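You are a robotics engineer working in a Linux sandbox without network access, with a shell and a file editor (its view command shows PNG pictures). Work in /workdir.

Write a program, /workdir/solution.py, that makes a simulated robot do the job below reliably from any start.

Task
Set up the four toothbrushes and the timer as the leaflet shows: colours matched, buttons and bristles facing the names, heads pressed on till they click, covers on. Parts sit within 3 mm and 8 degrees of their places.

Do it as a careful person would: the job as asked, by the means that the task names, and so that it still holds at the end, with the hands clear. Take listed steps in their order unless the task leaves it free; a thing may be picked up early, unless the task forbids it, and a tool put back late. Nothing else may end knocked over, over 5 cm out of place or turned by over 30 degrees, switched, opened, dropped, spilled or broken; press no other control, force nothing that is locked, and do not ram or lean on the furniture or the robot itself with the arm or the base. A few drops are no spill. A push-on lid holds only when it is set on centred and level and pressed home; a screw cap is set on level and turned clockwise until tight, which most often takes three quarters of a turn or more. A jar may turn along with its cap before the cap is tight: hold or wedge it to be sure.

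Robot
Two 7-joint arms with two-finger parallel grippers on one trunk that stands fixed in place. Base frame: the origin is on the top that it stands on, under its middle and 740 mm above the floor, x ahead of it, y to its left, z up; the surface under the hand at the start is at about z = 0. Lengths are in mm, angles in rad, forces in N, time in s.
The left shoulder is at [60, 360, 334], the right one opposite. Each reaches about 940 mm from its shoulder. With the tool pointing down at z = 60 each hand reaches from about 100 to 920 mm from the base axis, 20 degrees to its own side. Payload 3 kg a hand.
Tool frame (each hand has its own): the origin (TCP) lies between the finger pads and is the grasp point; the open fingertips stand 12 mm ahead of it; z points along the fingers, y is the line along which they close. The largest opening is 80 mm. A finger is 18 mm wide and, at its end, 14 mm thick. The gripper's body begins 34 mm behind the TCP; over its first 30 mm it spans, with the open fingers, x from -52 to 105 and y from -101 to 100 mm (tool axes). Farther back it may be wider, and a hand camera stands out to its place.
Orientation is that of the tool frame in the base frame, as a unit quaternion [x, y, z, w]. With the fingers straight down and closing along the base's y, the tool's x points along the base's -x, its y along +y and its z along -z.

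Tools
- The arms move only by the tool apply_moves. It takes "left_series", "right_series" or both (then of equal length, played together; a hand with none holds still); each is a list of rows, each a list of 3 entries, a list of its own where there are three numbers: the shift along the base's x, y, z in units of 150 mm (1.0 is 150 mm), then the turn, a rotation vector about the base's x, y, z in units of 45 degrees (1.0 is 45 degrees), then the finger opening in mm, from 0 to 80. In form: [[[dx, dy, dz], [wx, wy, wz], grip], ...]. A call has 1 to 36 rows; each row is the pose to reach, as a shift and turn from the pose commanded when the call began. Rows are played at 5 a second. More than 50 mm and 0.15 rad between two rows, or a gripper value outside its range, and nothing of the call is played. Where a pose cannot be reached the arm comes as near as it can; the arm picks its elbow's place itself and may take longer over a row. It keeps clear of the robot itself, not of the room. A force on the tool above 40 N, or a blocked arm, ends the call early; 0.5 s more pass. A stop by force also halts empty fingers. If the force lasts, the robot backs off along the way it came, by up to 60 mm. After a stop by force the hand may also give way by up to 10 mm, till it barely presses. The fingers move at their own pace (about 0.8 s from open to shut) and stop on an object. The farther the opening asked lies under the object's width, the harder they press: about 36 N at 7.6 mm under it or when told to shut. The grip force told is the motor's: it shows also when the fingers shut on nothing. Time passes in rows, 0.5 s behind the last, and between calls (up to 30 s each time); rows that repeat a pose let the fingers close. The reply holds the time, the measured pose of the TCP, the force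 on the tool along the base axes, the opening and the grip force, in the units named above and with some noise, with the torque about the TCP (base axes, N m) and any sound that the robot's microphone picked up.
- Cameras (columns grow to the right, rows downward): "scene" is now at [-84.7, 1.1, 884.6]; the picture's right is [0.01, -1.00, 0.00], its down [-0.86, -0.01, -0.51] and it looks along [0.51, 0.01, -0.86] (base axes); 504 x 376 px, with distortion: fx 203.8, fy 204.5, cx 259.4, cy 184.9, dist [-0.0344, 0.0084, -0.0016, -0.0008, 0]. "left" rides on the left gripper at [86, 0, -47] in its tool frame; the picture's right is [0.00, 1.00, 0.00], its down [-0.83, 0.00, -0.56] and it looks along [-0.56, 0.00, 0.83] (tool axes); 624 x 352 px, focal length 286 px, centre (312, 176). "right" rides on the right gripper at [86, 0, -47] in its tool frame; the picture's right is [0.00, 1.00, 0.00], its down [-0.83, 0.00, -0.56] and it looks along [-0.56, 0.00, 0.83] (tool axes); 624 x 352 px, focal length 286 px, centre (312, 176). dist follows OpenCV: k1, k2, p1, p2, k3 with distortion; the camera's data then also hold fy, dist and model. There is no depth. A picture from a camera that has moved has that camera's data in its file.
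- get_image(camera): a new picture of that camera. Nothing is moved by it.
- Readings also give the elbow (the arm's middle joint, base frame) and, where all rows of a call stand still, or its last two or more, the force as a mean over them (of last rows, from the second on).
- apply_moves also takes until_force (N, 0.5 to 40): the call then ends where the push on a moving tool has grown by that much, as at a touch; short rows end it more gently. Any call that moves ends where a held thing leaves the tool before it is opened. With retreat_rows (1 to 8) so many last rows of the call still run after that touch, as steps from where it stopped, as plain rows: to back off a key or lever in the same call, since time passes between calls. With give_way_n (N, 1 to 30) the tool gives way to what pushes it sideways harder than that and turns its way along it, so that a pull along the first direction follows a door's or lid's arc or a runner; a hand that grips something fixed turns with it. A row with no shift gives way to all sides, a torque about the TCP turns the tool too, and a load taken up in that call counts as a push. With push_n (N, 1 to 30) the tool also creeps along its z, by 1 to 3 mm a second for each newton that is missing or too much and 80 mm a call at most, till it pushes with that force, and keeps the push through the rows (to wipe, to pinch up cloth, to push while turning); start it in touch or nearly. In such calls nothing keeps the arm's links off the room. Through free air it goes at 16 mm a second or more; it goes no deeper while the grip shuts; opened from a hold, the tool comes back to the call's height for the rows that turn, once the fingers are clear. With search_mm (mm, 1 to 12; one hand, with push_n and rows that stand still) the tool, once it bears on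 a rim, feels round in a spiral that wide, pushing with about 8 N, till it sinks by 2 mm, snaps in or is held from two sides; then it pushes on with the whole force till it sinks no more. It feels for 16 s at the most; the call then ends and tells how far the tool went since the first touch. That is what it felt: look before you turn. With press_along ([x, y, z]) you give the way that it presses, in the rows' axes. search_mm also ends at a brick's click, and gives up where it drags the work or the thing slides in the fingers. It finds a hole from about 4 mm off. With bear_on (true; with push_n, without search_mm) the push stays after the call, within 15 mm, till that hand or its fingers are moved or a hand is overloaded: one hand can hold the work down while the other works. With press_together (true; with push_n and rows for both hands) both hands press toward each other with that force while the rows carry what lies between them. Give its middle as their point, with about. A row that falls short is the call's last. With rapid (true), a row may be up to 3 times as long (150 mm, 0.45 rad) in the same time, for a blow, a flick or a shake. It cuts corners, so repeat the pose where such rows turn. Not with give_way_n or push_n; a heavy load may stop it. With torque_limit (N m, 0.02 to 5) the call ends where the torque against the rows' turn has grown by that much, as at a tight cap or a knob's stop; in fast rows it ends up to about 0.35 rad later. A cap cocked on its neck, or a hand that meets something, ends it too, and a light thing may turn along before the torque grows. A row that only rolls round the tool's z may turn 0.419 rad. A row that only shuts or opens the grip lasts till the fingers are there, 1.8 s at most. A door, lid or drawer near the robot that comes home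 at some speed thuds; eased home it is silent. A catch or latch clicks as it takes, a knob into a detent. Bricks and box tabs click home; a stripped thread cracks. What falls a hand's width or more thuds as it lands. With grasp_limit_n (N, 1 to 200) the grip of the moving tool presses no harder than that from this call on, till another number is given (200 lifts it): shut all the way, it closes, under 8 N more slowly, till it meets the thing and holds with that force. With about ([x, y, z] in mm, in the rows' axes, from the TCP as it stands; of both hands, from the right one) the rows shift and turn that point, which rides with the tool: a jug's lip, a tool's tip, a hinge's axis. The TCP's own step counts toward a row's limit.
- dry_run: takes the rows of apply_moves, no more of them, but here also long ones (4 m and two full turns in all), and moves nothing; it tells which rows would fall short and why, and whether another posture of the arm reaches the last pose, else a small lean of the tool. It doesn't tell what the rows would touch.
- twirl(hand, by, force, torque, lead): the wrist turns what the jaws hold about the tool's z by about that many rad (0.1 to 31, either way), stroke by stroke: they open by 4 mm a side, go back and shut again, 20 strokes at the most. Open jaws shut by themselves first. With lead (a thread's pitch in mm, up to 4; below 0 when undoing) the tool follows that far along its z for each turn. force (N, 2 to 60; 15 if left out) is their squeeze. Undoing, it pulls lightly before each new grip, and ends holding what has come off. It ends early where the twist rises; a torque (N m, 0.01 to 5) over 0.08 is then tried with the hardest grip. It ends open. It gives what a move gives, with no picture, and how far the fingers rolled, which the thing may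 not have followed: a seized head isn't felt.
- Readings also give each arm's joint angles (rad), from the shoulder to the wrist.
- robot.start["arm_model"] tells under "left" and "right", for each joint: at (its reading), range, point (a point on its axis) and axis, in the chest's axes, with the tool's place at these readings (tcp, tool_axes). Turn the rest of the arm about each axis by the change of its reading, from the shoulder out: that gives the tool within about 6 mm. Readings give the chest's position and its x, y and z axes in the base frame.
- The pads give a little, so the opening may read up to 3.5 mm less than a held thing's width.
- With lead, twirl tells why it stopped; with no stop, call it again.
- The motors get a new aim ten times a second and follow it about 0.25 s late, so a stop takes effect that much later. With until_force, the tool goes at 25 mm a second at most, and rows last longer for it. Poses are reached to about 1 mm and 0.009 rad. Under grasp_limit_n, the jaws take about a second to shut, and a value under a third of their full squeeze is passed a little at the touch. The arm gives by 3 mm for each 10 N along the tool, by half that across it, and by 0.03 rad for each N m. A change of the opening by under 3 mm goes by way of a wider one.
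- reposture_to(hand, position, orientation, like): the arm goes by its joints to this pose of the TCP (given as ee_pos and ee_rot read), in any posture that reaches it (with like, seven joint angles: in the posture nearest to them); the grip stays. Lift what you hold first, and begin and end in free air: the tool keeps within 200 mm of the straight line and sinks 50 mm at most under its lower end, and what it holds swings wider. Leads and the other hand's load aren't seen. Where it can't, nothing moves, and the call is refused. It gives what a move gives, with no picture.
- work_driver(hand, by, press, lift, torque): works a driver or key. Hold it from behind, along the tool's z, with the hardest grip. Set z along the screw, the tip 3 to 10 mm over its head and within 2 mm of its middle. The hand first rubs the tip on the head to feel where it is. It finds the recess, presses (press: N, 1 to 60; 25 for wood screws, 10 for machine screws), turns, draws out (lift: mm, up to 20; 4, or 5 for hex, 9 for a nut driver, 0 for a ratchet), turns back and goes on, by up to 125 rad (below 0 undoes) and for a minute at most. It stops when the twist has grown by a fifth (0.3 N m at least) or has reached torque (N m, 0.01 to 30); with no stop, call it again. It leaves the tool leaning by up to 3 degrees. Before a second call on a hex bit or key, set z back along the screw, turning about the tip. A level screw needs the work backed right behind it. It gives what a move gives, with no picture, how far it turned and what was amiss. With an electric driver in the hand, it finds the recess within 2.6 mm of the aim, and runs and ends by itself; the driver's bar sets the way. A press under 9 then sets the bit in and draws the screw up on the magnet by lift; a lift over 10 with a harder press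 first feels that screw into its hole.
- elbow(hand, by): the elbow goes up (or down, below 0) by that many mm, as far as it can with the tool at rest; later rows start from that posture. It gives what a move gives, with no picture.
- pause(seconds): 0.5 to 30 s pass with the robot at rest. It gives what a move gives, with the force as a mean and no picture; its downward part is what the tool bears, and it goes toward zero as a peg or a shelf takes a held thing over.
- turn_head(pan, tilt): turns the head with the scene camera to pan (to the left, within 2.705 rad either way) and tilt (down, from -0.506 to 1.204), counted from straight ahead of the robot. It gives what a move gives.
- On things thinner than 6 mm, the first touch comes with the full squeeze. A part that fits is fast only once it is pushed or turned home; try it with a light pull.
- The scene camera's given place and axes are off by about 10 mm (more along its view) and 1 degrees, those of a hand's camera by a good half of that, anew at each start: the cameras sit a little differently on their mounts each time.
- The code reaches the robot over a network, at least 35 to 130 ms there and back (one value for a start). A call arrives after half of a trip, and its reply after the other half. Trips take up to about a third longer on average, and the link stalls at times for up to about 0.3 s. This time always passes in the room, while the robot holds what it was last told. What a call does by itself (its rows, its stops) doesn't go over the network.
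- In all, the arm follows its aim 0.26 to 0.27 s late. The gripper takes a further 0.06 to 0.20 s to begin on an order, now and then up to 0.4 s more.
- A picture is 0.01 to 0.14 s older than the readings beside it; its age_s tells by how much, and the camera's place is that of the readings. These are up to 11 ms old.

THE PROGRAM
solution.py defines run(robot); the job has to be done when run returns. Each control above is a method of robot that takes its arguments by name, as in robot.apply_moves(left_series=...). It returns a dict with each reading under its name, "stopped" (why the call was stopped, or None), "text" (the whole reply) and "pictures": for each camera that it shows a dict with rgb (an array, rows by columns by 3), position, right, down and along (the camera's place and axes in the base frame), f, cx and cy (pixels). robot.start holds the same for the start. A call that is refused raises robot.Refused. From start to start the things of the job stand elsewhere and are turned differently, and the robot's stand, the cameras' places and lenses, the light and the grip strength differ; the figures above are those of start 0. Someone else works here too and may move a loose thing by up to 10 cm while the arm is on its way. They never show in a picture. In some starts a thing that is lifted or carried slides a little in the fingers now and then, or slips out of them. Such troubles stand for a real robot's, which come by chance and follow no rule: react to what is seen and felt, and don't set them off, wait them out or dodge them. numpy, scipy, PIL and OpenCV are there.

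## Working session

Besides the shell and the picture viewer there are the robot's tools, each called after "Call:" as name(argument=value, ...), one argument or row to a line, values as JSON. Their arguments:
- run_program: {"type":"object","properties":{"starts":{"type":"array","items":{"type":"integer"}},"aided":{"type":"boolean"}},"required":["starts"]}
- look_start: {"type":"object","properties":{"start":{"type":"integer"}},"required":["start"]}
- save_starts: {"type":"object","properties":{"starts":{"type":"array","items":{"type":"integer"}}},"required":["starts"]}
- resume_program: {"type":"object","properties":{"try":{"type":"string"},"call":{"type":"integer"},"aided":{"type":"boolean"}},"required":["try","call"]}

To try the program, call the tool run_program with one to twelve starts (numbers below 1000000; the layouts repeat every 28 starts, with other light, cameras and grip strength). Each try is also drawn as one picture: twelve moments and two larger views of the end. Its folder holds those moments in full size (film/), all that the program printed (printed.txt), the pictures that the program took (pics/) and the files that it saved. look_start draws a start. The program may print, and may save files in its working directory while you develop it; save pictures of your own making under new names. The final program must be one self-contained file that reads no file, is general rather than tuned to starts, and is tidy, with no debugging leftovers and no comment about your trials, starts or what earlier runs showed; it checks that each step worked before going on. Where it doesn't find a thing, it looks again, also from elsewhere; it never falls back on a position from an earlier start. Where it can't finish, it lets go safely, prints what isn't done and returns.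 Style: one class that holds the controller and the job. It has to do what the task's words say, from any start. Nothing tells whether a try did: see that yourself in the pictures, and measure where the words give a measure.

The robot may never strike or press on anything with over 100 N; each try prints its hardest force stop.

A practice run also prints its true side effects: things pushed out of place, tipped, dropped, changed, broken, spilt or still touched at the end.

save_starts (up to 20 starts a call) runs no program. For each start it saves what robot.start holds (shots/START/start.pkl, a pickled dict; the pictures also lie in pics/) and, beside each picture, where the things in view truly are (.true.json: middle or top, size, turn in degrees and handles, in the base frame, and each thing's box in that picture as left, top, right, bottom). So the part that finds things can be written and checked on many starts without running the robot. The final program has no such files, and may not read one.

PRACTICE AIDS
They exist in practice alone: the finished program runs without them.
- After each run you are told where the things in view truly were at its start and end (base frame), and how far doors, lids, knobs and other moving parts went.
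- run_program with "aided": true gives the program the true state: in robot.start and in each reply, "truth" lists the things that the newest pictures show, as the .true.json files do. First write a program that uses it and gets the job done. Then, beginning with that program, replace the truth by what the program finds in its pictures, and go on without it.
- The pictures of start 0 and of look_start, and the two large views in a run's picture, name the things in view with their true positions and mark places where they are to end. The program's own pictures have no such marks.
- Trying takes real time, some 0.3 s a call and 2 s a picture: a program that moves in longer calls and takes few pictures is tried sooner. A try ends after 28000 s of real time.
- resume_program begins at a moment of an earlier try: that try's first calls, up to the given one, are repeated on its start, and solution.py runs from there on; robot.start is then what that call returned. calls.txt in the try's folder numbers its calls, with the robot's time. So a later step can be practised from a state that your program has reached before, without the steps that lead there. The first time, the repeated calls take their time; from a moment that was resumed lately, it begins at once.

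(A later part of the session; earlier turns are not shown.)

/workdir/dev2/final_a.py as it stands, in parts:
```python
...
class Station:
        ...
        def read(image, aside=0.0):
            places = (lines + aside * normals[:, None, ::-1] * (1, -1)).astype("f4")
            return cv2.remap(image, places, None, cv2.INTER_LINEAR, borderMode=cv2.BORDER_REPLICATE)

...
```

Call:
run_program(
  starts=[7024,7025,7026,7027,120345,233107,348920,451236,567891,678402,789513,890627],
)

```text
start 7024: the program ran to its end; ended at 1111 s after 916 calls; force stops 0; side effects: none; picture: runs/039_start7024/film.png
truly, at the start (base frame, mm): stone toothbrush stand middle [275.0, -25.0, 15.0], turned -90.0 degrees; blue toothbrush handle middle [360.0, 261.0, 78.0], turned -90.0 degrees; bristle cover middle [366.0, -432.0, 19.0], turned 176.0 degrees; pink toothbrush handle middle [361.0, 373.0, 78.0], turned -90.0 degrees; bristle cover middle [307.0, -498.0, 15.0], turned 84.0 degrees; green toothbrush handle middle [360.0, 205.0, 78.0], turned -90.0 degrees; bristle cover middle [163.0, -172.0, 15.0], turned 174.0 degrees; orange toothbrush handle middle [361.0, 317.0, 78.0], turned -90.0 degrees; bristle cover middle [428.0, -415.0, 15.0], turned 136.0 degrees; sand timer middle [378.0, 1.0, 47.0], turned -18.0 degrees; brush head middle [295.0, -246.0, 44.0], turned -93.0 degrees; brush head middle [291.0, -302.0, 44.0], turned -93.0 degrees; brush head middle [288.0, -358.0, 44.0], turned -93.0 degrees; brush head middle [285.0, -414.0, 44.0], turned -93.0 degrees; toothbrush leaflet middle [527.0, -61.0, 133.0], turned -90.0 degrees; face cream jar lid middle [635.0, 465.0, 42.0], turned -100.0 degrees
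truly, at the end (base frame, mm): stone toothbrush stand middle [275.0, -25.0, 15.0], turned -90.0 degrees; blue toothbrush handle middle [285.0, 87.0, 82.0], turned -91.0 degrees; blue marker ring middle [286.0, 87.0, 130.0], turned -120.0 degrees; bristle cover middle [282.0, -81.0, 201.0], turned -90.0 degrees; pink toothbrush handle middle [285.0, 31.0, 82.0], turned -90.0 degrees; pink marker ring middle [285.0, 31.0, 130.0], turned -104.0 degrees; bristle cover middle [282.0, -137.0, 201.0], turned -90.0 degrees; green toothbrush handle middle [285.0, -81.0, 82.0], turned -89.0 degrees; green marker ring middle [285.0, -81.0, 130.0], turned -30.0 degrees; bristle cover middle [282.0, 31.0, 201.0], turned -90.0 degrees; orange toothbrush handle middle [285.0, -137.0, 82.0], turned -90.0 degrees; orange marker ring middle [285.0, -137.0, 130.0], turned 90.0 degrees; bristle cover middle [282.0, 87.0, 201.0], turned -90.0 degrees; sand timer middle [285.0, -25.0, 55.0], turned -33.0 degrees; brush head middle [283.0, 31.0, 174.0], turned -90.0 degrees; brush head middle [283.0, 87.0, 174.0], turned -89.0 degrees
truly, parts that move: baby oil bottle flip lid turns from 0 (shut) to 150 (open) degrees: -0 at the start, -0 to -0 on the way, -0 at the end
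Trouble: the cover is not where it was seen

start 7025: the program ran to its end; ended at 1044 s after 842 calls; force stops 0; side effects: none; picture: runs/039_start7025/film.png
truly, at the start (base frame, mm): stone toothbrush stand middle [318.0, 11.0, 15.0], turned 166.0 degrees; blue toothbrush handle middle [400.0, 207.0, 78.0], turned -90.0 degrees; bristle cover middle [291.0, -551.0, 15.0], turned 23.0 degrees; pink toothbrush handle middle [400.0, 319.0, 78.0], turned -90.0 degrees; bristle cover middle [433.0, -456.0, 19.0], turned 54.0 degrees; green toothbrush handle middle [400.0, 151.0, 78.0], turned -90.0 degrees; bristle cover middle [420.0, -284.0, 19.0], turned 159.0 degrees; orange toothbrush handle middle [400.0, 263.0, 78.0], turned -90.0 degrees; bristle cover middle [504.0, -353.0, 15.0], turned -52.0 degrees; sand timer middle [229.0, -221.0, 47.0], turned -129.0 degrees; brush head middle [355.0, -301.0, 44.0], turned -90.0 degrees; brush head middle [355.0, -357.0, 44.0], turned -90.0 degrees; brush head middle [355.0, -413.0, 44.0], turned -90.0 degrees; brush head middle [355.0, -469.0, 44.0], turned -90.0 degrees; toothbrush leaflet middle [611.0, -78.0, 133.0], turned -91.0 degrees; baby oil bottle flip lid middle [675.0, 495.0, 147.0], turned to -0.0 degrees (shut 0.0, open 150.0)
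truly, at the end (base frame, mm): stone toothbrush stand middle [318.0, 11.0, 15.0], turned 166.0 degrees; blue toothbrush handle middle [424.0, -27.0, 82.0], turned 166.0 degrees; blue marker ring middle [424.0, -27.0, 130.0], turned 60.0 degrees; bristle cover middle [371.0, -9.0, 201.0], turned -13.0 degrees; pink toothbrush handle middle [370.0, -13.0, 82.0], turned 166.0 degrees; pink marker ring middle [370.0, -12.0, 130.0], turned -119.0 degrees; bristle cover middle [208.0, 31.0, 201.0], turned 165.0 degrees; green toothbrush handle middle [261.0, 15.0, 82.0], turned 166.0 degrees; green marker ring middle [261.0, 15.0, 130.0], turned -104.0 degrees; bristle cover middle [262.0, 18.0, 201.0], turned 166.0 degrees; orange toothbrush handle middle [207.0, 28.0, 82.0], turned 166.0 degrees; orange marker ring middle [207.0, 28.0, 130.0], turned -119.0 degrees; bristle cover middle [425.0, -23.0, 201.0], turned -14.0 degrees; sand timer middle [315.0, 1.0, 55.0], turned -114.0 degrees; brush head middle [208.0, 30.0, 174.0], turned 166.0 degrees; brush head middle [371.0, -11.0, 174.0], turned 166.0 degrees
truly, parts that move: baby oil bottle flip lid turns from 0 (shut) to 150 (open) degrees: -0 at the start, -0 to -0 on the way, -0 at the end

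start 7026: the program ran to its end; ended at 1057 s after 855 calls; force stops 0; side effects: none; picture: runs/039_start7026/film.png
truly, at the start (base frame, mm): stone toothbrush stand middle [230.0, 110.0, 15.0], turned 15.0 degrees; blue toothbrush handle middle [413.0, 422.0, 78.0], turned -87.0 degrees; blue marker ring middle [321.0, 473.0, 14.0], turned -87.0 degrees; bristle cover middle [426.0, 15.0, 15.0], turned -19.0 degrees; pink toothbrush handle middle [408.0, 534.0, 78.0], turned -87.0 degrees; pink marker ring middle [326.0, 361.0, 14.0], turned -87.0 degrees; bristle cover middle [303.0, -353.0, 15.0], turned -1.0 degrees; green toothbrush handle middle [416.0, 366.0, 78.0], turned -87.0 degrees; green marker ring middle [318.0, 529.0, 14.0], turned -87.0 degrees; bristle cover middle [507.0, -270.0, 15.0], turned 3.0 degrees; orange toothbrush handle middle [410.0, 478.0, 78.0], turned -87.0 degrees; orange marker ring middle [323.0, 417.0, 14.0], turned -87.0 degrees; bristle cover middle [235.0, -297.0, 15.0], turned -37.0 degrees; sand timer middle [239.0, -72.0, 47.0], turned -4.0 degrees; brush head middle [372.0, -96.0, 44.0], turned -92.0 degrees; brush head middle [370.0, -152.0, 44.0], turned -92.0 degrees
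truly, at the end (base frame, mm): stone toothbrush stand middle [230.0, 110.0, 15.0], turned 15.0 degrees; blue toothbrush handle middle [119.0, 92.0, 82.0], turned 15.0 degrees; blue marker ring middle [119.0, 92.0, 130.0], turned 179.0 degrees; bristle cover middle [173.0, 103.0, 201.0], turned 14.0 degrees; pink toothbrush handle middle [173.0, 105.0, 82.0], turned 14.0 degrees; pink marker ring middle [173.0, 106.0, 130.0], turned -106.0 degrees; bristle cover middle [282.0, 131.0, 201.0], turned -165.0 degrees; green toothbrush handle middle [281.0, 134.0, 82.0], turned 16.0 degrees; green marker ring middle [281.0, 135.0, 130.0], turned -165.0 degrees; bristle cover middle [121.0, 88.0, 201.0], turned 14.0 degrees; orange toothbrush handle middle [336.0, 148.0, 82.0], turned 15.0 degrees; orange marker ring middle [336.0, 148.0, 130.0], turned -150.0 degrees; bristle cover middle [337.0, 144.0, 201.0], turned 14.0 degrees; sand timer middle [228.0, 120.0, 55.0], turned 10.0 degrees; brush head middle [120.0, 90.0, 174.0], turned 15.0 degrees; brush head middle [173.0, 104.0, 174.0], turned 15.0 degrees

start 7027: the program ran to its end; ended at 998 s after 844 calls; force stops 0; side effects: none; picture: runs/039_start7027/film.png
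truly, at the start (base frame, mm): stone toothbrush stand middle [328.0, -7.0, 15.0], turned -101.0 degrees; blue toothbrush handle middle [397.0, 265.0, 78.0], turned -92.0 degrees; bristle cover middle [219.0, -109.0, 15.0], turned 161.0 degrees; pink toothbrush handle middle [401.0, 377.0, 78.0], turned -92.0 degrees; bristle cover middle [271.0, -357.0, 19.0], turned 16.0 degrees; green toothbrush handle middle [395.0, 209.0, 78.0], turned -92.0 degrees; bristle cover middle [432.0, -187.0, 15.0], turned 45.0 degrees; orange toothbrush handle middle [399.0, 321.0, 78.0], turned -92.0 degrees; sand timer middle [402.0, -296.0, 51.0], turned 165.0 degrees; brush head middle [355.0, -251.0, 44.0], turned -90.0 degrees; brush head middle [355.0, -307.0, 44.0], turned -90.0 degrees; brush head middle [355.0, -363.0, 44.0], turned -90.0 degrees; brush head middle [355.0, -419.0, 44.0], turned -90.0 degrees; toothbrush leaflet middle [608.0, 72.0, 133.0], turned -90.0 degrees; cotton bud box middle [685.0, -465.0, 20.0], turned -96.0 degrees; handle tray middle [353.0, 294.0, 10.0], turned -92.0 degrees
truly, at the end (base frame, mm): stone toothbrush stand middle [328.0, -7.0, 15.0], turned -101.0 degrees; blue toothbrush handle middle [359.0, 100.0, 82.0], turned -102.0 degrees; blue marker ring middle [360.0, 100.0, 130.0], turned -116.0 degrees; bristle cover middle [356.0, 101.0, 201.0], turned 80.0 degrees; pink toothbrush handle middle [349.0, 46.0, 82.0], turned -101.0 degrees; pink marker ring middle [350.0, 46.0, 130.0], turned -101.0 degrees; bristle cover middle [313.0, -118.0, 201.0], turned 79.0 degrees; green toothbrush handle middle [326.0, -64.0, 82.0], turned -102.0 degrees; green marker ring middle [326.0, -64.0, 130.0], turned -11.0 degrees; bristle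 cover middle [346.0, 47.0, 201.0], turned 79.0 degrees; orange toothbrush handle middle [316.0, -119.0, 82.0], turned -101.0 degrees; orange marker ring middle [316.0, -118.0, 130.0], turned 49.0 degrees; bristle cover middle [323.0, -63.0, 201.0], turned 79.0 degrees; sand timer middle [337.0, -10.0, 55.0], turned -161.0 degrees; brush head middle [357.0, 100.0, 174.0], turned -101.0 degrees; brush head middle [324.0, -64.0, 174.0], turned -101.0 degrees
truly, parts that move: baby oil bottle flip lid turns from 0 (shut) to 150 (open) degrees: -0 at the start, -0 to -0 on the way, -0 at the end

start 120345: the program ran to its end; ended at 1183 s after 960 calls; force stops 0; side effects: none; picture: runs/039_start120345/film.png
truly, at the start (base frame, mm): stone toothbrush stand middle [232.0, -63.0, 15.0], turned -53.0 degrees; blue toothbrush handle middle [359.0, 209.0, 78.0], turned -87.0 degrees; bristle cover middle [279.0, -473.0, 19.0], turned 179.0 degrees; pink toothbrush handle middle [353.0, 321.0, 78.0], turned -87.0 degrees; bristle cover middle [393.0, -330.0, 19.0], turned -59.0 degrees; green toothbrush handle middle [362.0, 153.0, 78.0], turned -87.0 degrees; orange toothbrush handle middle [356.0, 265.0, 78.0], turned -87.0 degrees; bristle cover middle [190.0, -281.0, 15.0], turned 67.0 degrees; sand timer middle [261.0, -324.0, 21.0], turned -116.0 degrees; brush head middle [321.0, -311.0, 44.0], turned -90.0 degrees; brush head middle [321.0, -367.0, 44.0], turned -90.0 degrees; brush head middle [322.0, -423.0, 44.0], turned -90.0 degrees; brush head middle [322.0, -479.0, 44.0], turned -90.0 degrees; toothbrush leaflet middle [541.0, -107.0, 133.0], turned -92.0 degrees; brush head tray middle [322.0, -395.0, 10.0], turned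 -90.0 degrees; cotton bud box middle [635.0, -515.0, 20.0], turned -96.0 degrees
truly, at the end (base frame, mm): stone toothbrush stand middle [232.0, -63.0, 15.0], turned -53.0 degrees; blue toothbrush handle middle [173.0, 33.0, 82.0], turned -53.0 degrees; blue marker ring middle [173.0, 33.0, 130.0], turned -98.0 degrees; bristle cover middle [204.0, -13.0, 201.0], turned 127.0 degrees; pink toothbrush handle middle [207.0, -12.0, 82.0], turned -53.0 degrees; pink marker ring middle [207.0, -12.0, 130.0], turned -84.0 degrees; bristle cover middle [171.0, 31.0, 201.0], turned -53.0 degrees; green toothbrush handle middle [273.0, -102.0, 82.0], turned -54.0 degrees; green marker ring middle [273.0, -101.0, 130.0], turned -23.0 degrees; bristle cover middle [305.0, -148.0, 201.0], turned 127.0 degrees; orange toothbrush handle middle [307.0, -146.0, 82.0], turned -53.0 degrees; orange marker ring middle [308.0, -146.0, 130.0], turned 97.0 degrees; bristle cover middle [271.0, -104.0, 201.0], turned 127.0 degrees; sand timer middle [240.0, -56.0, 55.0], turned 105.0 degrees; brush head middle [272.0, -103.0, 174.0], turned -53.0 degrees; brush head middle [306.0, -148.0, 174.0], turned -53.0 degrees
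truly, parts that move: baby oil bottle flip lid turns from 0 (shut) to 150 (open) degrees: -0 at the start, -0 to -0 on the way, -0 at the end

start 233107: the program ran to its end; ended at 1075 s after 836 calls; force stops 0; side effects: none; picture: runs/039_start233107/film.png
truly, at the start (base frame, mm): stone toothbrush stand middle [307.0, 0.0, 15.0], turned 137.0 degrees; blue toothbrush handle middle [409.0, 314.0, 78.0], turned -90.0 degrees; bristle cover middle [511.0, -268.0, 15.0], turned -22.0 degrees; pink toothbrush handle middle [410.0, 426.0, 78.0], turned -90.0 degrees; bristle cover middle [315.0, -457.0, 15.0], turned 106.0 degrees; green toothbrush handle middle [409.0, 258.0, 78.0], turned -90.0 degrees; bristle cover middle [212.0, -336.0, 15.0], turned 161.0 degrees; orange toothbrush handle middle [409.0, 370.0, 78.0], turned -90.0 degrees; bristle cover middle [414.0, -334.0, 19.0], turned -135.0 degrees; sand timer middle [211.0, -193.0, 47.0], turned -151.0 degrees; brush head middle [369.0, -204.0, 44.0], turned -94.0 degrees; brush head middle [365.0, -260.0, 44.0], turned -94.0 degrees; brush head middle [361.0, -316.0, 44.0], turned -94.0 degrees; brush head middle [357.0, -372.0, 44.0], turned -94.0 degrees; toothbrush leaflet middle [593.0, 137.0, 133.0], turned -87.0 degrees; baby oil bottle flip lid middle [675.0, 595.0, 147.0], turned to -0.0 degrees (shut 0.0, open 150.0)
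truly, at the end (base frame, mm): stone toothbrush stand middle [307.0, 0.0, 15.0], turned 137.0 degrees; blue toothbrush handle middle [384.0, -83.0, 82.0], turned 138.0 degrees; blue marker ring middle [384.0, -83.0, 130.0], turned 47.0 degrees; bristle cover middle [344.0, -42.0, 201.0], turned -43.0 degrees; pink toothbrush handle middle [342.0, -45.0, 82.0], turned 138.0 degrees; pink marker ring middle [342.0, -45.0, 130.0], turned 93.0 degrees; bristle cover middle [262.0, 33.0, 201.0], turned -42.0 degrees; green toothbrush handle middle [260.0, 30.0, 82.0], turned 137.0 degrees; green marker ring middle [259.0, 30.0, 130.0], turned 168.0 degrees; bristle cover middle [220.0, 70.0, 201.0], turned 137.0 degrees; orange toothbrush handle middle [218.0, 68.0, 82.0], turned 138.0 degrees; orange marker ring middle [218.0, 68.0, 130.0], turned -133.0 degrees; bristle cover middle [385.0, -81.0, 201.0], turned -43.0 degrees; sand timer middle [301.0, -8.0, 55.0], turned -134.0 degrees; brush head middle [219.0, 70.0, 174.0], turned 138.0 degrees; brush head middle [343.0, -43.0, 174.0], turned 137.0 degrees
truly, parts that move: baby oil bottle flip lid turns from 0 (shut) to 150 (open) degrees: -0 at the start, -0 to -0 on the way, -0 at the end

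start 348920: the program ran to its end; ended at 1079 s after 902 calls; force stops 0; side effects: none; picture: runs/039_start348920/film.png
truly, at the start (base frame, mm): stone toothbrush stand middle [262.0, 44.0, 15.0], turned 1.0 degrees; blue toothbrush handle middle [399.0, 318.0, 78.0], turned -87.0 degrees; blue marker ring middle [306.0, 368.0, 14.0], turned -87.0 degrees; bristle cover middle [492.0, -455.0, 15.0], turned 16.0 degrees; pink toothbrush handle middle [392.0, 430.0, 78.0], turned -87.0 degrees; bristle cover middle [188.0, -85.0, 15.0], turned -108.0 degrees; green toothbrush handle middle [402.0, 262.0, 78.0], turned -87.0 degrees; green marker ring middle [302.0, 424.0, 14.0], turned -87.0 degrees; bristle cover middle [375.0, -449.0, 15.0], turned 113.0 degrees; orange toothbrush handle middle [396.0, 374.0, 78.0], turned -87.0 degrees; orange marker ring middle [309.0, 313.0, 14.0], turned -87.0 degrees; bristle cover middle [318.0, -150.0, 15.0], turned 52.0 degrees; sand timer middle [508.0, -305.0, 47.0], turned 89.0 degrees; brush head middle [355.0, -201.0, 44.0], turned -90.0 degrees; brush head middle [355.0, -257.0, 44.0], turned -90.0 degrees; brush head middle [355.0, -313.0, 44.0], turned -90.0 degrees
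truly, at the end (base frame, mm): stone toothbrush stand middle [262.0, 44.0, 15.0], turned 1.0 degrees; blue toothbrush handle middle [150.0, 53.0, 82.0], turned 0.0 degrees; blue marker ring middle [150.0, 53.0, 130.0], turned -133.0 degrees; bristle cover middle [150.0, 50.0, 201.0], turned -179.0 degrees; pink toothbrush handle middle [206.0, 54.0, 82.0], turned 0.0 degrees; pink marker ring middle [206.0, 53.0, 130.0], turned -105.0 degrees; bristle cover middle [205.0, 50.0, 201.0], turned -179.0 degrees; green toothbrush handle middle [318.0, 55.0, 82.0], turned 0.0 degrees; green marker ring middle [319.0, 54.0, 130.0], turned 121.0 degrees; bristle cover middle [318.0, 51.0, 201.0], turned 0.0 degrees; orange toothbrush handle middle [374.0, 55.0, 82.0], turned 0.0 degrees; orange marker ring middle [374.0, 55.0, 130.0], turned -46.0 degrees; bristle cover middle [375.0, 52.0, 201.0], turned 0.0 degrees; sand timer middle [262.0, 54.0, 55.0], turned 149.0 degrees; brush head middle [150.0, 51.0, 174.0], turned 1.0 degrees; brush head middle [206.0, 51.0, 174.0], turned 0.0 degrees

start 451236: the program ran to its end; ended at 1321 s after 1007 calls; force stops 0; side effects: none; picture: runs/039_start451236/film.png
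truly, at the start (base frame, mm): stone toothbrush stand middle [301.0, 68.0, 15.0], turned 149.0 degrees; blue toothbrush handle middle [395.0, 309.0, 78.0], turned -94.0 degrees; bristle cover middle [225.0, -291.0, 15.0], turned 166.0 degrees; pink toothbrush handle middle [403.0, 420.0, 78.0], turned -94.0 degrees; bristle cover middle [268.0, -490.0, 15.0], turned 177.0 degrees; green toothbrush handle middle [391.0, 253.0, 78.0], turned -94.0 degrees; bristle cover middle [403.0, -85.0, 15.0], turned 161.0 degrees; orange toothbrush handle middle [399.0, 364.0, 78.0], turned -94.0 degrees; bristle cover middle [212.0, -194.0, 15.0], turned -66.0 degrees; sand timer middle [292.0, -116.0, 47.0], turned -120.0 degrees; brush head middle [371.0, -209.0, 44.0], turned -90.0 degrees; brush head middle [371.0, -265.0, 44.0], turned -90.0 degrees; brush head middle [371.0, -321.0, 44.0], turned -90.0 degrees; brush head middle [371.0, -377.0, 44.0], turned -90.0 degrees; baby oil bottle flip lid middle [675.0, 595.0, 147.0], turned to -0.0 degrees (shut 0.0, open 150.0); toothbrush leaflet middle [597.0, 41.0, 133.0], turned -88.0 degrees
truly, at the end (base frame, mm): stone toothbrush stand middle [301.0, 68.0, 15.0], turned 149.0 degrees; blue toothbrush handle middle [392.0, 2.0, 82.0], turned 149.0 degrees; blue marker ring middle [392.0, 2.0, 130.0], turned 28.0 degrees; bristle cover middle [250.0, 91.0, 201.0], turned -31.0 degrees; pink toothbrush handle middle [343.0, 31.0, 82.0], turned 149.0 degrees; pink marker ring middle [343.0, 31.0, 130.0], turned -107.0 degrees; bristle cover middle [201.0, 121.0, 201.0], turned 149.0 degrees; green toothbrush handle middle [248.0, 88.0, 82.0], turned 148.0 degrees; green marker ring middle [248.0, 88.0, 130.0],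 turned 163.0 degrees; bristle cover middle [394.0, 4.0, 201.0], turned -31.0 degrees; orange toothbrush handle middle [199.0, 118.0, 82.0], turned 149.0 degrees; orange marker ring middle [200.0, 117.0, 130.0], turned -134.0 degrees; bristle cover middle [345.0, 33.0, 201.0], turned -31.0 degrees; sand timer middle [296.0, 59.0, 55.0], turned -105.0 degrees; brush head middle [393.0, 4.0, 174.0], turned 149.0 degrees; brush head middle [201.0, 119.0, 174.0], turned 149.0 degrees
truly, parts that move: baby oil bottle flip lid turns from 0 (shut) to 150 (open) degrees: -0 at the start, -0 to -0 on the way, -0 at the end
Trouble: a part slipped out of the fingers
Trouble: the cover is not where it was seen

start 567891: the program ran to its end; ended at 1002 s after 876 calls; force stops 0; side effects: none; picture: runs/039_start567891/film.png
truly, at the start (base frame, mm): stone toothbrush stand middle [322.0, 101.0, 15.0], turned -85.0 degrees; blue toothbrush handle middle [403.0, 405.0, 78.0], turned -88.0 degrees; bristle cover middle [249.0, -360.0, 15.0], turned 125.0 degrees; pink toothbrush handle middle [399.0, 517.0, 78.0], turned -88.0 degrees; bristle cover middle [413.0, 119.0, 15.0], turned 21.0 degrees; green toothbrush handle middle [404.0, 349.0, 78.0], turned -88.0 degrees; bristle cover middle [207.0, -42.0, 15.0], turned 98.0 degrees; orange toothbrush handle middle [401.0, 461.0, 78.0], turned -88.0 degrees; bristle cover middle [228.0, -309.0, 15.0], turned 129.0 degrees; sand timer middle [424.0, 39.0, 47.0], turned -120.0 degrees; brush head middle [355.0, -101.0, 44.0], turned -90.0 degrees; brush head middle [355.0, -157.0, 44.0], turned -90.0 degrees; brush head middle [355.0, -213.0, 44.0], turned -90.0 degrees; brush head middle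 [355.0, -269.0, 44.0], turned -90.0 degrees; toothbrush leaflet middle [628.0, 145.0, 133.0], turned -89.0 degrees; handle tray middle [357.0, 432.0, 10.0], turned -88.0 degrees
truly, at the end (base frame, mm): stone toothbrush stand middle [322.0, 102.0, 15.0], turned -85.0 degrees; blue toothbrush handle middle [324.0, 214.0, 82.0], turned -87.0 degrees; blue marker ring middle [323.0, 214.0, 130.0], turned -131.0 degrees; bristle cover middle [334.0, 46.0, 201.0], turned 95.0 degrees; pink toothbrush handle middle [328.0, 158.0, 82.0], turned -86.0 degrees; pink marker ring middle [328.0, 158.0, 130.0], turned -70.0 degrees; bristle cover middle [325.0, 158.0, 201.0], turned -86.0 degrees; green toothbrush handle middle [337.0, 46.0, 82.0], turned -85.0 degrees; green marker ring middle [337.0, 46.0, 130.0], turned -175.0 degrees; bristle cover middle [320.0, 214.0, 201.0], turned 95.0 degrees; orange toothbrush handle middle [342.0, -9.0, 82.0], turned -86.0 degrees; orange marker ring middle [342.0, -9.0, 130.0], turned 35.0 degrees; bristle cover middle [339.0, -10.0, 201.0], turned -85.0 degrees; sand timer middle [332.0, 103.0, 55.0], turned -118.0 degrees; brush head middle [340.0, -9.0, 174.0], turned -85.0 degrees; brush head middle [322.0, 214.0, 174.0], turned -85.0 degrees

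start 678402: the program ran to its end; ended at 1245 s after 1013 calls; force stops 0; side effects: none; picture: runs/039_start678402/film.png
truly, at the start (base frame, mm): stone toothbrush stand middle [280.0, -173.0, 15.0], turned -179.0 degrees; blue toothbrush handle middle [391.0, 220.0, 78.0], turned -85.0 degrees; pink toothbrush handle middle [382.0, 332.0, 78.0], turned -85.0 degrees; bristle cover middle [209.0, -46.0, 15.0], turned -125.0 degrees; green toothbrush handle middle [395.0, 164.0, 78.0], turned -85.0 degrees; bristle cover middle [441.0, -478.0, 19.0], turned 6.0 degrees; orange toothbrush handle middle [386.0, 276.0, 78.0], turned -85.0 degrees; bristle cover middle [205.0, -259.0, 15.0], turned 43.0 degrees; sand timer middle [215.0, -316.0, 47.0], turned 130.0 degrees; brush head middle [355.0, -301.0, 44.0], turned -90.0 degrees; brush head middle [355.0, -357.0, 44.0], turned -90.0 degrees; brush head middle [355.0, -413.0, 44.0], turned -90.0 degrees; brush head middle [355.0, -469.0, 44.0], turned -90.0 degrees; toothbrush leaflet middle [627.0, -8.0, 133.0], turned -90.0 degrees; cotton bud box middle [685.0, -515.0, 20.0], turned -96.0 degrees; brush head tray middle [355.0, -385.0, 10.0], turned -90.0 degrees
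truly, at the end (base frame, mm): stone toothbrush stand middle [280.0, -173.0, 15.0], turned -179.0 degrees; blue toothbrush handle middle [392.0, -181.0, 82.0], turned 179.0 degrees; blue marker ring middle [392.0, -181.0, 130.0], turned -120.0 degrees; bristle cover middle [168.0, -181.0, 201.0], turned 0.0 degrees; pink toothbrush handle middle [336.0, -182.0, 82.0], turned -180.0 degrees; pink marker ring middle [336.0, -182.0, 130.0], turned 46.0 degrees; bristle cover middle [392.0, -178.0, 201.0], turned -180.0 degrees; green toothbrush handle middle [225.0, -184.0, 82.0], turned -179.0 degrees; green marker ring middle [225.0, -184.0, 130.0], turned 61.0 degrees; bristle cover middle [225.0, -180.0, 201.0], turned 0.0 degrees; orange toothbrush handle middle [168.0, -184.0, 82.0], turned -179.0 degrees; orange marker ring middle [168.0, -184.0, 130.0], turned 30.0 degrees; bristle cover middle [335.0, -178.0, 201.0], turned 1.0 degrees; sand timer middle [280.0, -182.0, 55.0], turned -169.0 degrees; brush head middle [392.0, -179.0, 174.0], turned -179.0 degrees; brush head middle [225.0, -182.0, 174.0], turned -179.0 degrees
truly, parts that move: baby oil bottle flip lid turns from 0 (shut) to 150 (open) degrees: -0 at the start, -0 to -0 on the way, -0 at the end

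start 789513: the program ran to its end; ended at 1112 s after 899 calls; force stops 0; side effects: none; picture: runs/039_start789513/film.png
truly, at the start (base frame, mm): stone toothbrush stand middle [318.0, 11.0, 15.0], turned 166.0 degrees; blue toothbrush handle middle [400.0, 207.0, 78.0], turned -90.0 degrees; bristle cover middle [291.0, -551.0, 15.0], turned 23.0 degrees; pink toothbrush handle middle [400.0, 319.0, 78.0], turned -90.0 degrees; bristle cover middle [433.0, -456.0, 19.0], turned 54.0 degrees; green toothbrush handle middle [400.0, 151.0, 78.0], turned -90.0 degrees; bristle cover middle [420.0, -284.0, 19.0], turned 159.0 degrees; orange toothbrush handle middle [400.0, 263.0, 78.0], turned -90.0 degrees; bristle cover middle [504.0, -353.0, 15.0], turned -52.0 degrees; sand timer middle [229.0, -221.0, 47.0], turned -129.0 degrees; brush head middle [355.0, -301.0, 44.0], turned -90.0 degrees; brush head middle [355.0, -357.0, 44.0], turned -90.0 degrees; brush head middle [355.0, -413.0, 44.0], turned -90.0 degrees; brush head middle [355.0, -469.0, 44.0], turned -90.0 degrees; baby oil bottle flip lid middle [675.0, 495.0, 147.0], turned to -0.0 degrees (shut 0.0, open 150.0); toothbrush leaflet middle [611.0, -78.0, 133.0], turned -91.0 degrees
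truly, at the end (base frame, mm): stone toothbrush stand middle [318.0, 11.0, 15.0], turned 166.0 degrees; blue toothbrush handle middle [424.0, -26.0, 82.0], turned 166.0 degrees; blue marker ring middle [424.0, -26.0, 130.0], turned 61.0 degrees; bristle cover middle [371.0, -9.0, 201.0], turned -14.0 degrees; pink toothbrush handle middle [370.0, -13.0, 82.0], turned 167.0 degrees; pink marker ring middle [370.0, -13.0, 130.0], turned -119.0 degrees; bristle cover middle [208.0, 31.0, 201.0], turned 166.0 degrees; green toothbrush handle middle [261.0, 15.0, 82.0], turned 166.0 degrees; green marker ring middle [262.0, 15.0, 130.0], turned -104.0 degrees; bristle cover middle [262.0, 18.0, 201.0], turned 166.0 degrees; orange toothbrush handle middle [207.0, 28.0, 82.0], turned 166.0 degrees; orange marker ring middle [207.0, 28.0, 130.0], turned -136.0 degrees; bristle cover middle [425.0, -23.0, 201.0], turned -14.0 degrees; sand timer middle [316.0, 0.0, 55.0], turned -113.0 degrees; brush head middle [207.0, 30.0, 174.0], turned 166.0 degrees; brush head middle [370.0, -11.0, 174.0], turned 166.0 degrees
truly, parts that move: baby oil bottle flip lid turns from 0 (shut) to 150 (open) degrees: -0 at the start, -0 to -0 on the way, -0 at the end
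Trouble: a part slipped out of the fingers

start 890627: the program ran to its end; ended at 1088 s after 883 calls; force stops 0; side effects: none; picture: runs/039_start890627/film.png
truly, at the start (base frame, mm): stone toothbrush stand middle [227.0, -48.0, 15.0], turned 48.0 degrees; blue toothbrush handle middle [402.0, 221.0, 78.0], turned -91.0 degrees; blue marker ring middle [313.0, 279.0, 14.0], turned -91.0 degrees; bristle cover middle [201.0, -371.0, 15.0], turned -127.0 degrees; pink toothbrush handle middle [404.0, 333.0, 78.0], turned -91.0 degrees; pink marker ring middle [311.0, 167.0, 14.0], turned -91.0 degrees; bristle cover middle [423.0, -93.0, 15.0], turned -63.0 degrees; green toothbrush handle middle [401.0, 165.0, 78.0], turned -91.0 degrees; green marker ring middle [314.0, 335.0, 14.0], turned -91.0 degrees; bristle cover middle [401.0, -467.0, 19.0], turned -50.0 degrees; orange toothbrush handle middle [403.0, 277.0, 78.0], turned -91.0 degrees; orange marker ring middle [312.0, 223.0, 14.0], turned -91.0 degrees; bristle cover middle [498.0, -356.0, 15.0], turned -31.0 degrees; brush head middle [355.0, -301.0, 44.0], turned -90.0 degrees; brush head middle [355.0, -357.0, 44.0], turned -90.0 degrees; brush head middle [355.0, -413.0, 44.0], turned -90.0 degrees
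truly, at the end (base frame, mm): stone toothbrush stand middle [227.0, -48.0, 15.0], turned 48.0 degrees; blue toothbrush handle middle [144.0, -124.0, 82.0], turned 48.0 degrees; blue marker ring middle [144.0, -123.0, 130.0], turned -43.0 degrees; bristle cover middle [297.0, 40.0, 201.0], turned -132.0 degrees; pink toothbrush handle middle [181.0, -82.0, 82.0], turned 47.0 degrees; pink marker ring middle [182.0, -82.0, 130.0], turned 79.0 degrees; bristle cover middle [146.0, -125.0, 201.0], turned -132.0 degrees; green toothbrush handle middle [257.0, 1.0, 82.0], turned 48.0 degrees; green marker ring middle [257.0, 1.0, 130.0], turned -103.0 degrees; bristle cover middle [184.0, -84.0, 201.0], turned 47.0 degrees; orange toothbrush handle middle [295.0, 42.0, 82.0], turned 48.0 degrees; orange marker ring middle [295.0, 41.0, 130.0], turned -117.0 degrees; bristle cover middle [259.0, -2.0, 201.0], turned 48.0 degrees; sand timer middle [219.0, -42.0, 55.0], turned -98.0 degrees; brush head middle [145.0, -125.0, 174.0], turned 48.0 degrees; brush head middle [258.0, -1.0, 174.0], turned 47.0 degrees
```

```bash
cd /workdir; md5sum solution.py dev2/final_a.py; ls runs/039_start451236; for r in runs/039_*; do echo "$(basename $r): $(tr '\n' ';' < $r/printed.txt)"; done
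python3 - <<'E'
import numpy as np
# reported true end poses: stand | handles blue,pink,green,orange | rings | timer | covers | listed heads
D={
7024:"275 -25 -90|285 87 -91,285 31 -90,285 -81 -89,285 -137 -90|286 87,285 31,285 -81,285 -137|285 -25|282 -81 -90,282 -137 -90,282 31 -90,282 87 -90|283 31 -90,283 87 -89",
7025:"318 11 166|424 -27 166,370 -13 166,261 15 166,207 28 166|424 -27,370 -12,261 15,207 28|315 1|371 -9 -13,208 31 165,262 18 166,425 -23 -14|208 30 166,371 -11 166",
7026:"230 110 15|119 92 15,173 105 14,281 134 16,336 148 15|119 92,173 106,281 135,336 148|228 120|173 103 14,282 131 -165,121 88 14,337 144 14|120 90 15,173 104 15",
7027:"328 -7 -101|359 100 -102,349 46 -101,326 -64 -102,316 -119 -101|360 100,350 46,326 -64,316 -118|337 -10|356 101 80,313 -118 79,346 47 79,323 -63 79|357 100 -101,324 -64 -101",
120345:"232 -63 -53|173 33 -53,207 -12 -53,273 -102 -54,307 -146 -53|173 33,207 -12,273 -101,308 -146|240 -56|204 -13 127,171 31 -53,305 -148 127,271 -104 127|272 -103 -53,306 -148 -53",
233107:"307 0 137|384 -83 138,342 -45 138,260 30 137,218 68 138|384 -83,342 -45,259 30,218 68|301 -8|344 -42 -43,262 33 -42,220 70 137,385 -81 -43|219 70 138,343 -43 137",
348920:"262 44 1|150 53 0,206 54 0,318 55 0,374 55 0|150 53,206 53,319 54,374 55|262 54|150 50 -179,205 50 -179,318 51 0,375 52 0|150 51 1,206 51 0",
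451236:"301 68 149|392 2 149,343 31 149,248 88 148,199 118 149|392 2,343 31,248 88,200 117|296 59|250 91 -31,201 121 149,394 4 -31,345 33 -31|393 4 149,201 119 149",
567891:"322 102 -85|324 214 -87,328 158 -86,337 46 -85,342 -9 -86|323 214,328 158,337 46,342 -9|332 103|334 46 95,325 158 -86,320 214 95,339 -10 -85|340 -9 -85,322 214 -85",
678402:"280 -173 -179|392 -181 179,336 -182 -180,225 -184 -179,168 -184 -179|392 -181,336 -182,225 -184,168 -184|280 -182|168 -181 0,392 -178 -180,225 -180 0,335 -178 1|392 -179 -179,225 -182 -179",
789513:"318 11 166|424 -26 166,370 -13 167,261 15 166,207 28 166|424 -26,370 -13,262 15,207 28|316 0|371 -9 -14,208 31 166,262 18 166,425 -23 -14|207 30 166,370 -11 166",
890627:"227 -48 48|144 -124 48,181 -82 47,257 1 48,295 42 48|144 -123,182 -82,257 1,295 41|219 -42|297 40 -132,146 -125 -132,184 -84 47,259 -2 48|145 -125 48,258 -1 47"}
U=np.array([-112,-56,56,112])
for k,s in D.items():
    st,h,r,t,c,he=[np.array([x.split() for x in g.split(',')],float) for g in s.split('|')]
    a=np.radians(st[0,2]); R=np.array([[np.cos(a),-np.sin(a)],[np.sin(a),np.cos(a)]]); loc=lambda p:(p[:,:2]-st[0,:2])@R
    e=[np.hypot(loc(p)[:,0]-U,loc(p)[:,1]-10.5).max() for p in (h,r)]+[np.hypot(*(loc(t)[0]-(0,10.5)))]
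    e+=[np.hypot(abs(loc(p)[:,:1]-U).min(1),loc(p)[:,1]-v).max() for p,v in ((c,7.5),(he,8.5))]
    ang=[abs((p[:,2]-st[0,2]+m/2)%m-m/2).max() for p,m in ((h,360),(he,360),(c,180))]
    print(k,'worst mm %.1f'%max(e),'worst deg %.0f'%max(ang),'covers on',len(set(abs(loc(c)[:,:1]-U).argmin(1))))
E
```

```text
6d63f00ffedbc224603fb84fb391b57a  solution.py
6d63f00ffedbc224603fb84fb391b57a  dev2/final_a.py
calls.txt
film
film.png
pics
printed.txt
solution.py
039_start120345: 
039_start233107: 
039_start348920: 
039_start451236: Trouble: a part slipped out of the fingers;Trouble: the cover is not where it was seen;
039_start567891: 
039_start678402: 
039_start7024: Trouble: the cover is not where it was seen;
039_start7025: 
039_start7026: 
039_start7027: 
039_start789513: Trouble: a part slipped out of the fingers;
039_start890627: 
7024 worst mm 0.5 worst deg 1 covers on 4
7025 worst mm 1.0 worst deg 1 covers on 4
7026 worst mm 2.4 worst deg 1 covers on 4
7027 worst mm 1.7 worst deg 1 covers on 4
120345 worst mm 1.2 worst deg 1 covers on 4
233107 worst mm 2.5 worst deg 1 covers on 4
348920 worst mm 1.9 worst deg 1 covers on 4
451236 worst mm 1.7 worst deg 1 covers on 4
567891 worst mm 1.4 worst deg 2 covers on 4
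678402 worst mm 1.9 worst deg 2 covers on 4
789513 worst mm 1.1 worst deg 1 covers on 4
890627 worst mm 1.5 worst deg 1 covers on 4
```

View /workdir/runs/039_start451236/film.png

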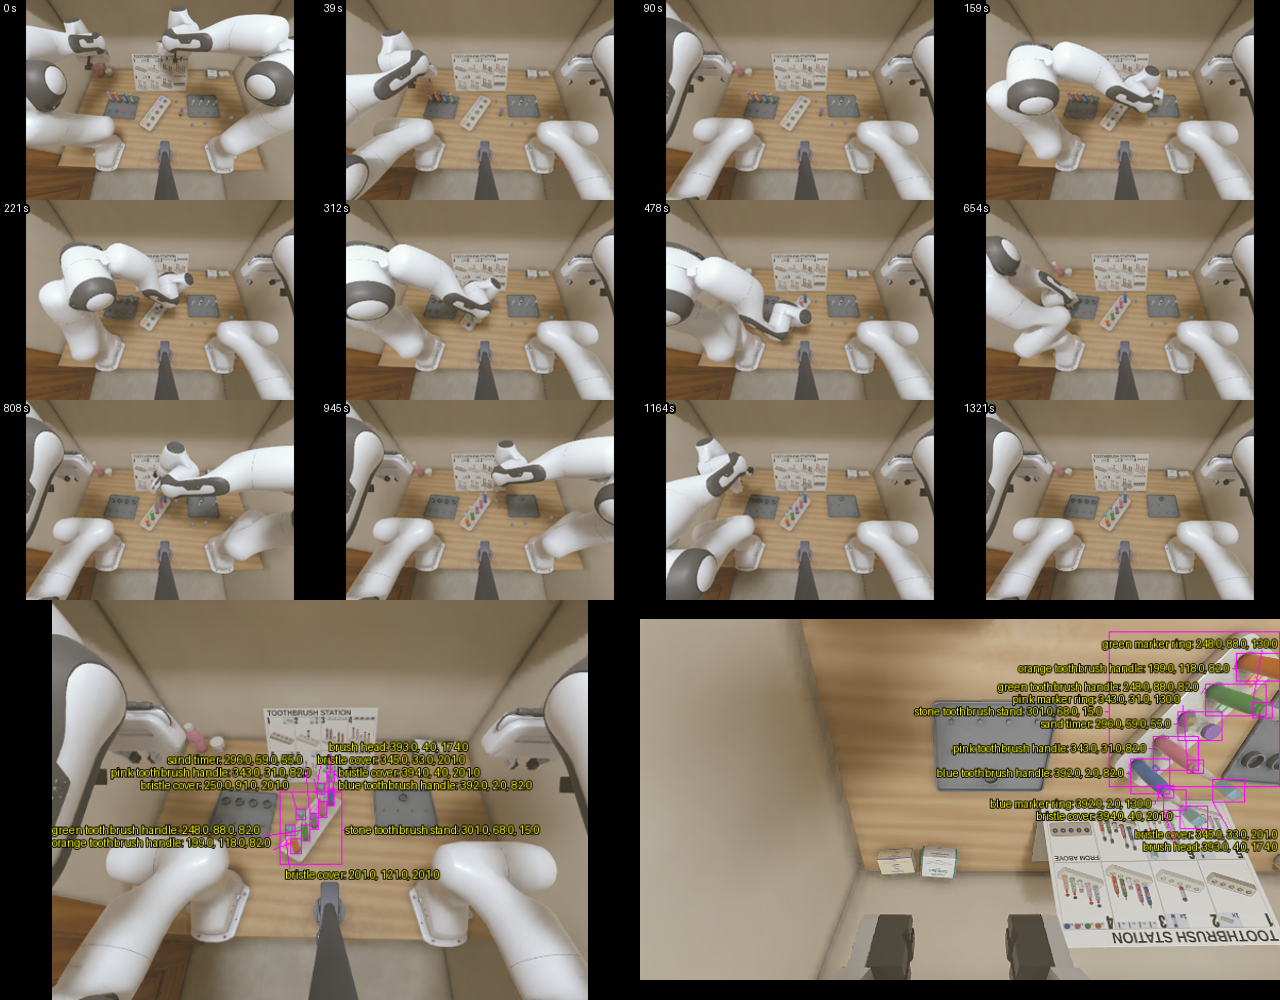

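View /workdir/runs/039_start789513/film.png

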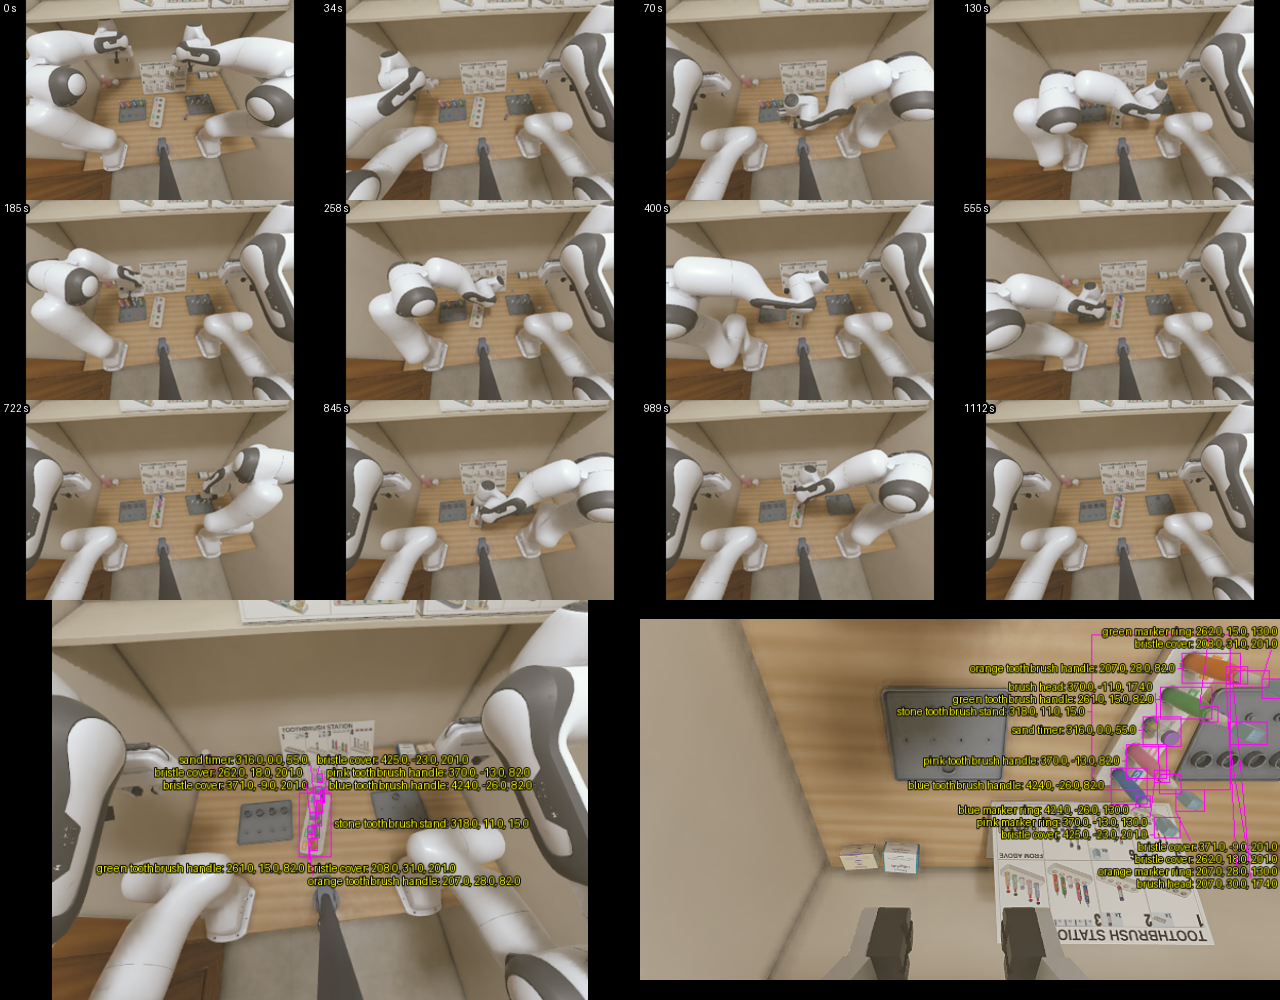

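```bash
cd /workdir && md5sum solution.py dev2/final_a.py && wc -l solution.py && python3 -c "import ast;t=ast.parse(open('solution.py').read());print([ (type(n).__name__,n.name) for n in t.body if isinstance(n,(ast.ClassDef,ast.FunctionDef))])" && grep -nE "open\(|pickle|truth|imwrite|\.save\(|np\.load|import " solution.py | head -20
```

```text
6d63f00ffedbc224603fb84fb391b57a  solution.py
6d63f00ffedbc224603fb84fb391b57a  dev2/final_a.py
1354 solution.py
[('FunctionDef', 'move'), ('FunctionDef', 'turn'), ('FunctionDef', 'twist'), ('FunctionDef', 'per_radian'), ('FunctionDef', 'rotation_vector'), ('FunctionDef', 'yaws'), ('FunctionDef', 'heading'), ('FunctionDef', 'apart'), ('FunctionDef', 'transform'), ('FunctionDef', 'prism'), ('FunctionDef', 'distances'), ('FunctionDef', 'link_poses'), ('FunctionDef', 'postures'), ('FunctionDef', 'differences'), ('FunctionDef', 'loft'), ('FunctionDef', 'rim'), ('FunctionDef', 'panel'), ('FunctionDef', 'circles'), ('FunctionDef', 'frame_of_marks'), ('FunctionDef', 'new_thing'), ('FunctionDef', 'is_lying'), ('FunctionDef', 'middle_of'), ('FunctionDef', 'ends_of'), ('FunctionDef', 'prisms_of'), ('FunctionDef', 'finger_pieces'), ('FunctionDef', 'unlikeness'), ('FunctionDef', 'likeness'), ('FunctionDef', 'hold'), ('ClassDef', 'Station'), ('FunctionDef', 'run')]
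6:from itertools import product
7:from types import SimpleNamespace as Record
9:import cv2
10:import numpy as np
11:from numpy.linalg import inv, norm
12:from scipy.optimize import least_squares
13:from scipy.spatial.transform import Rotation
```

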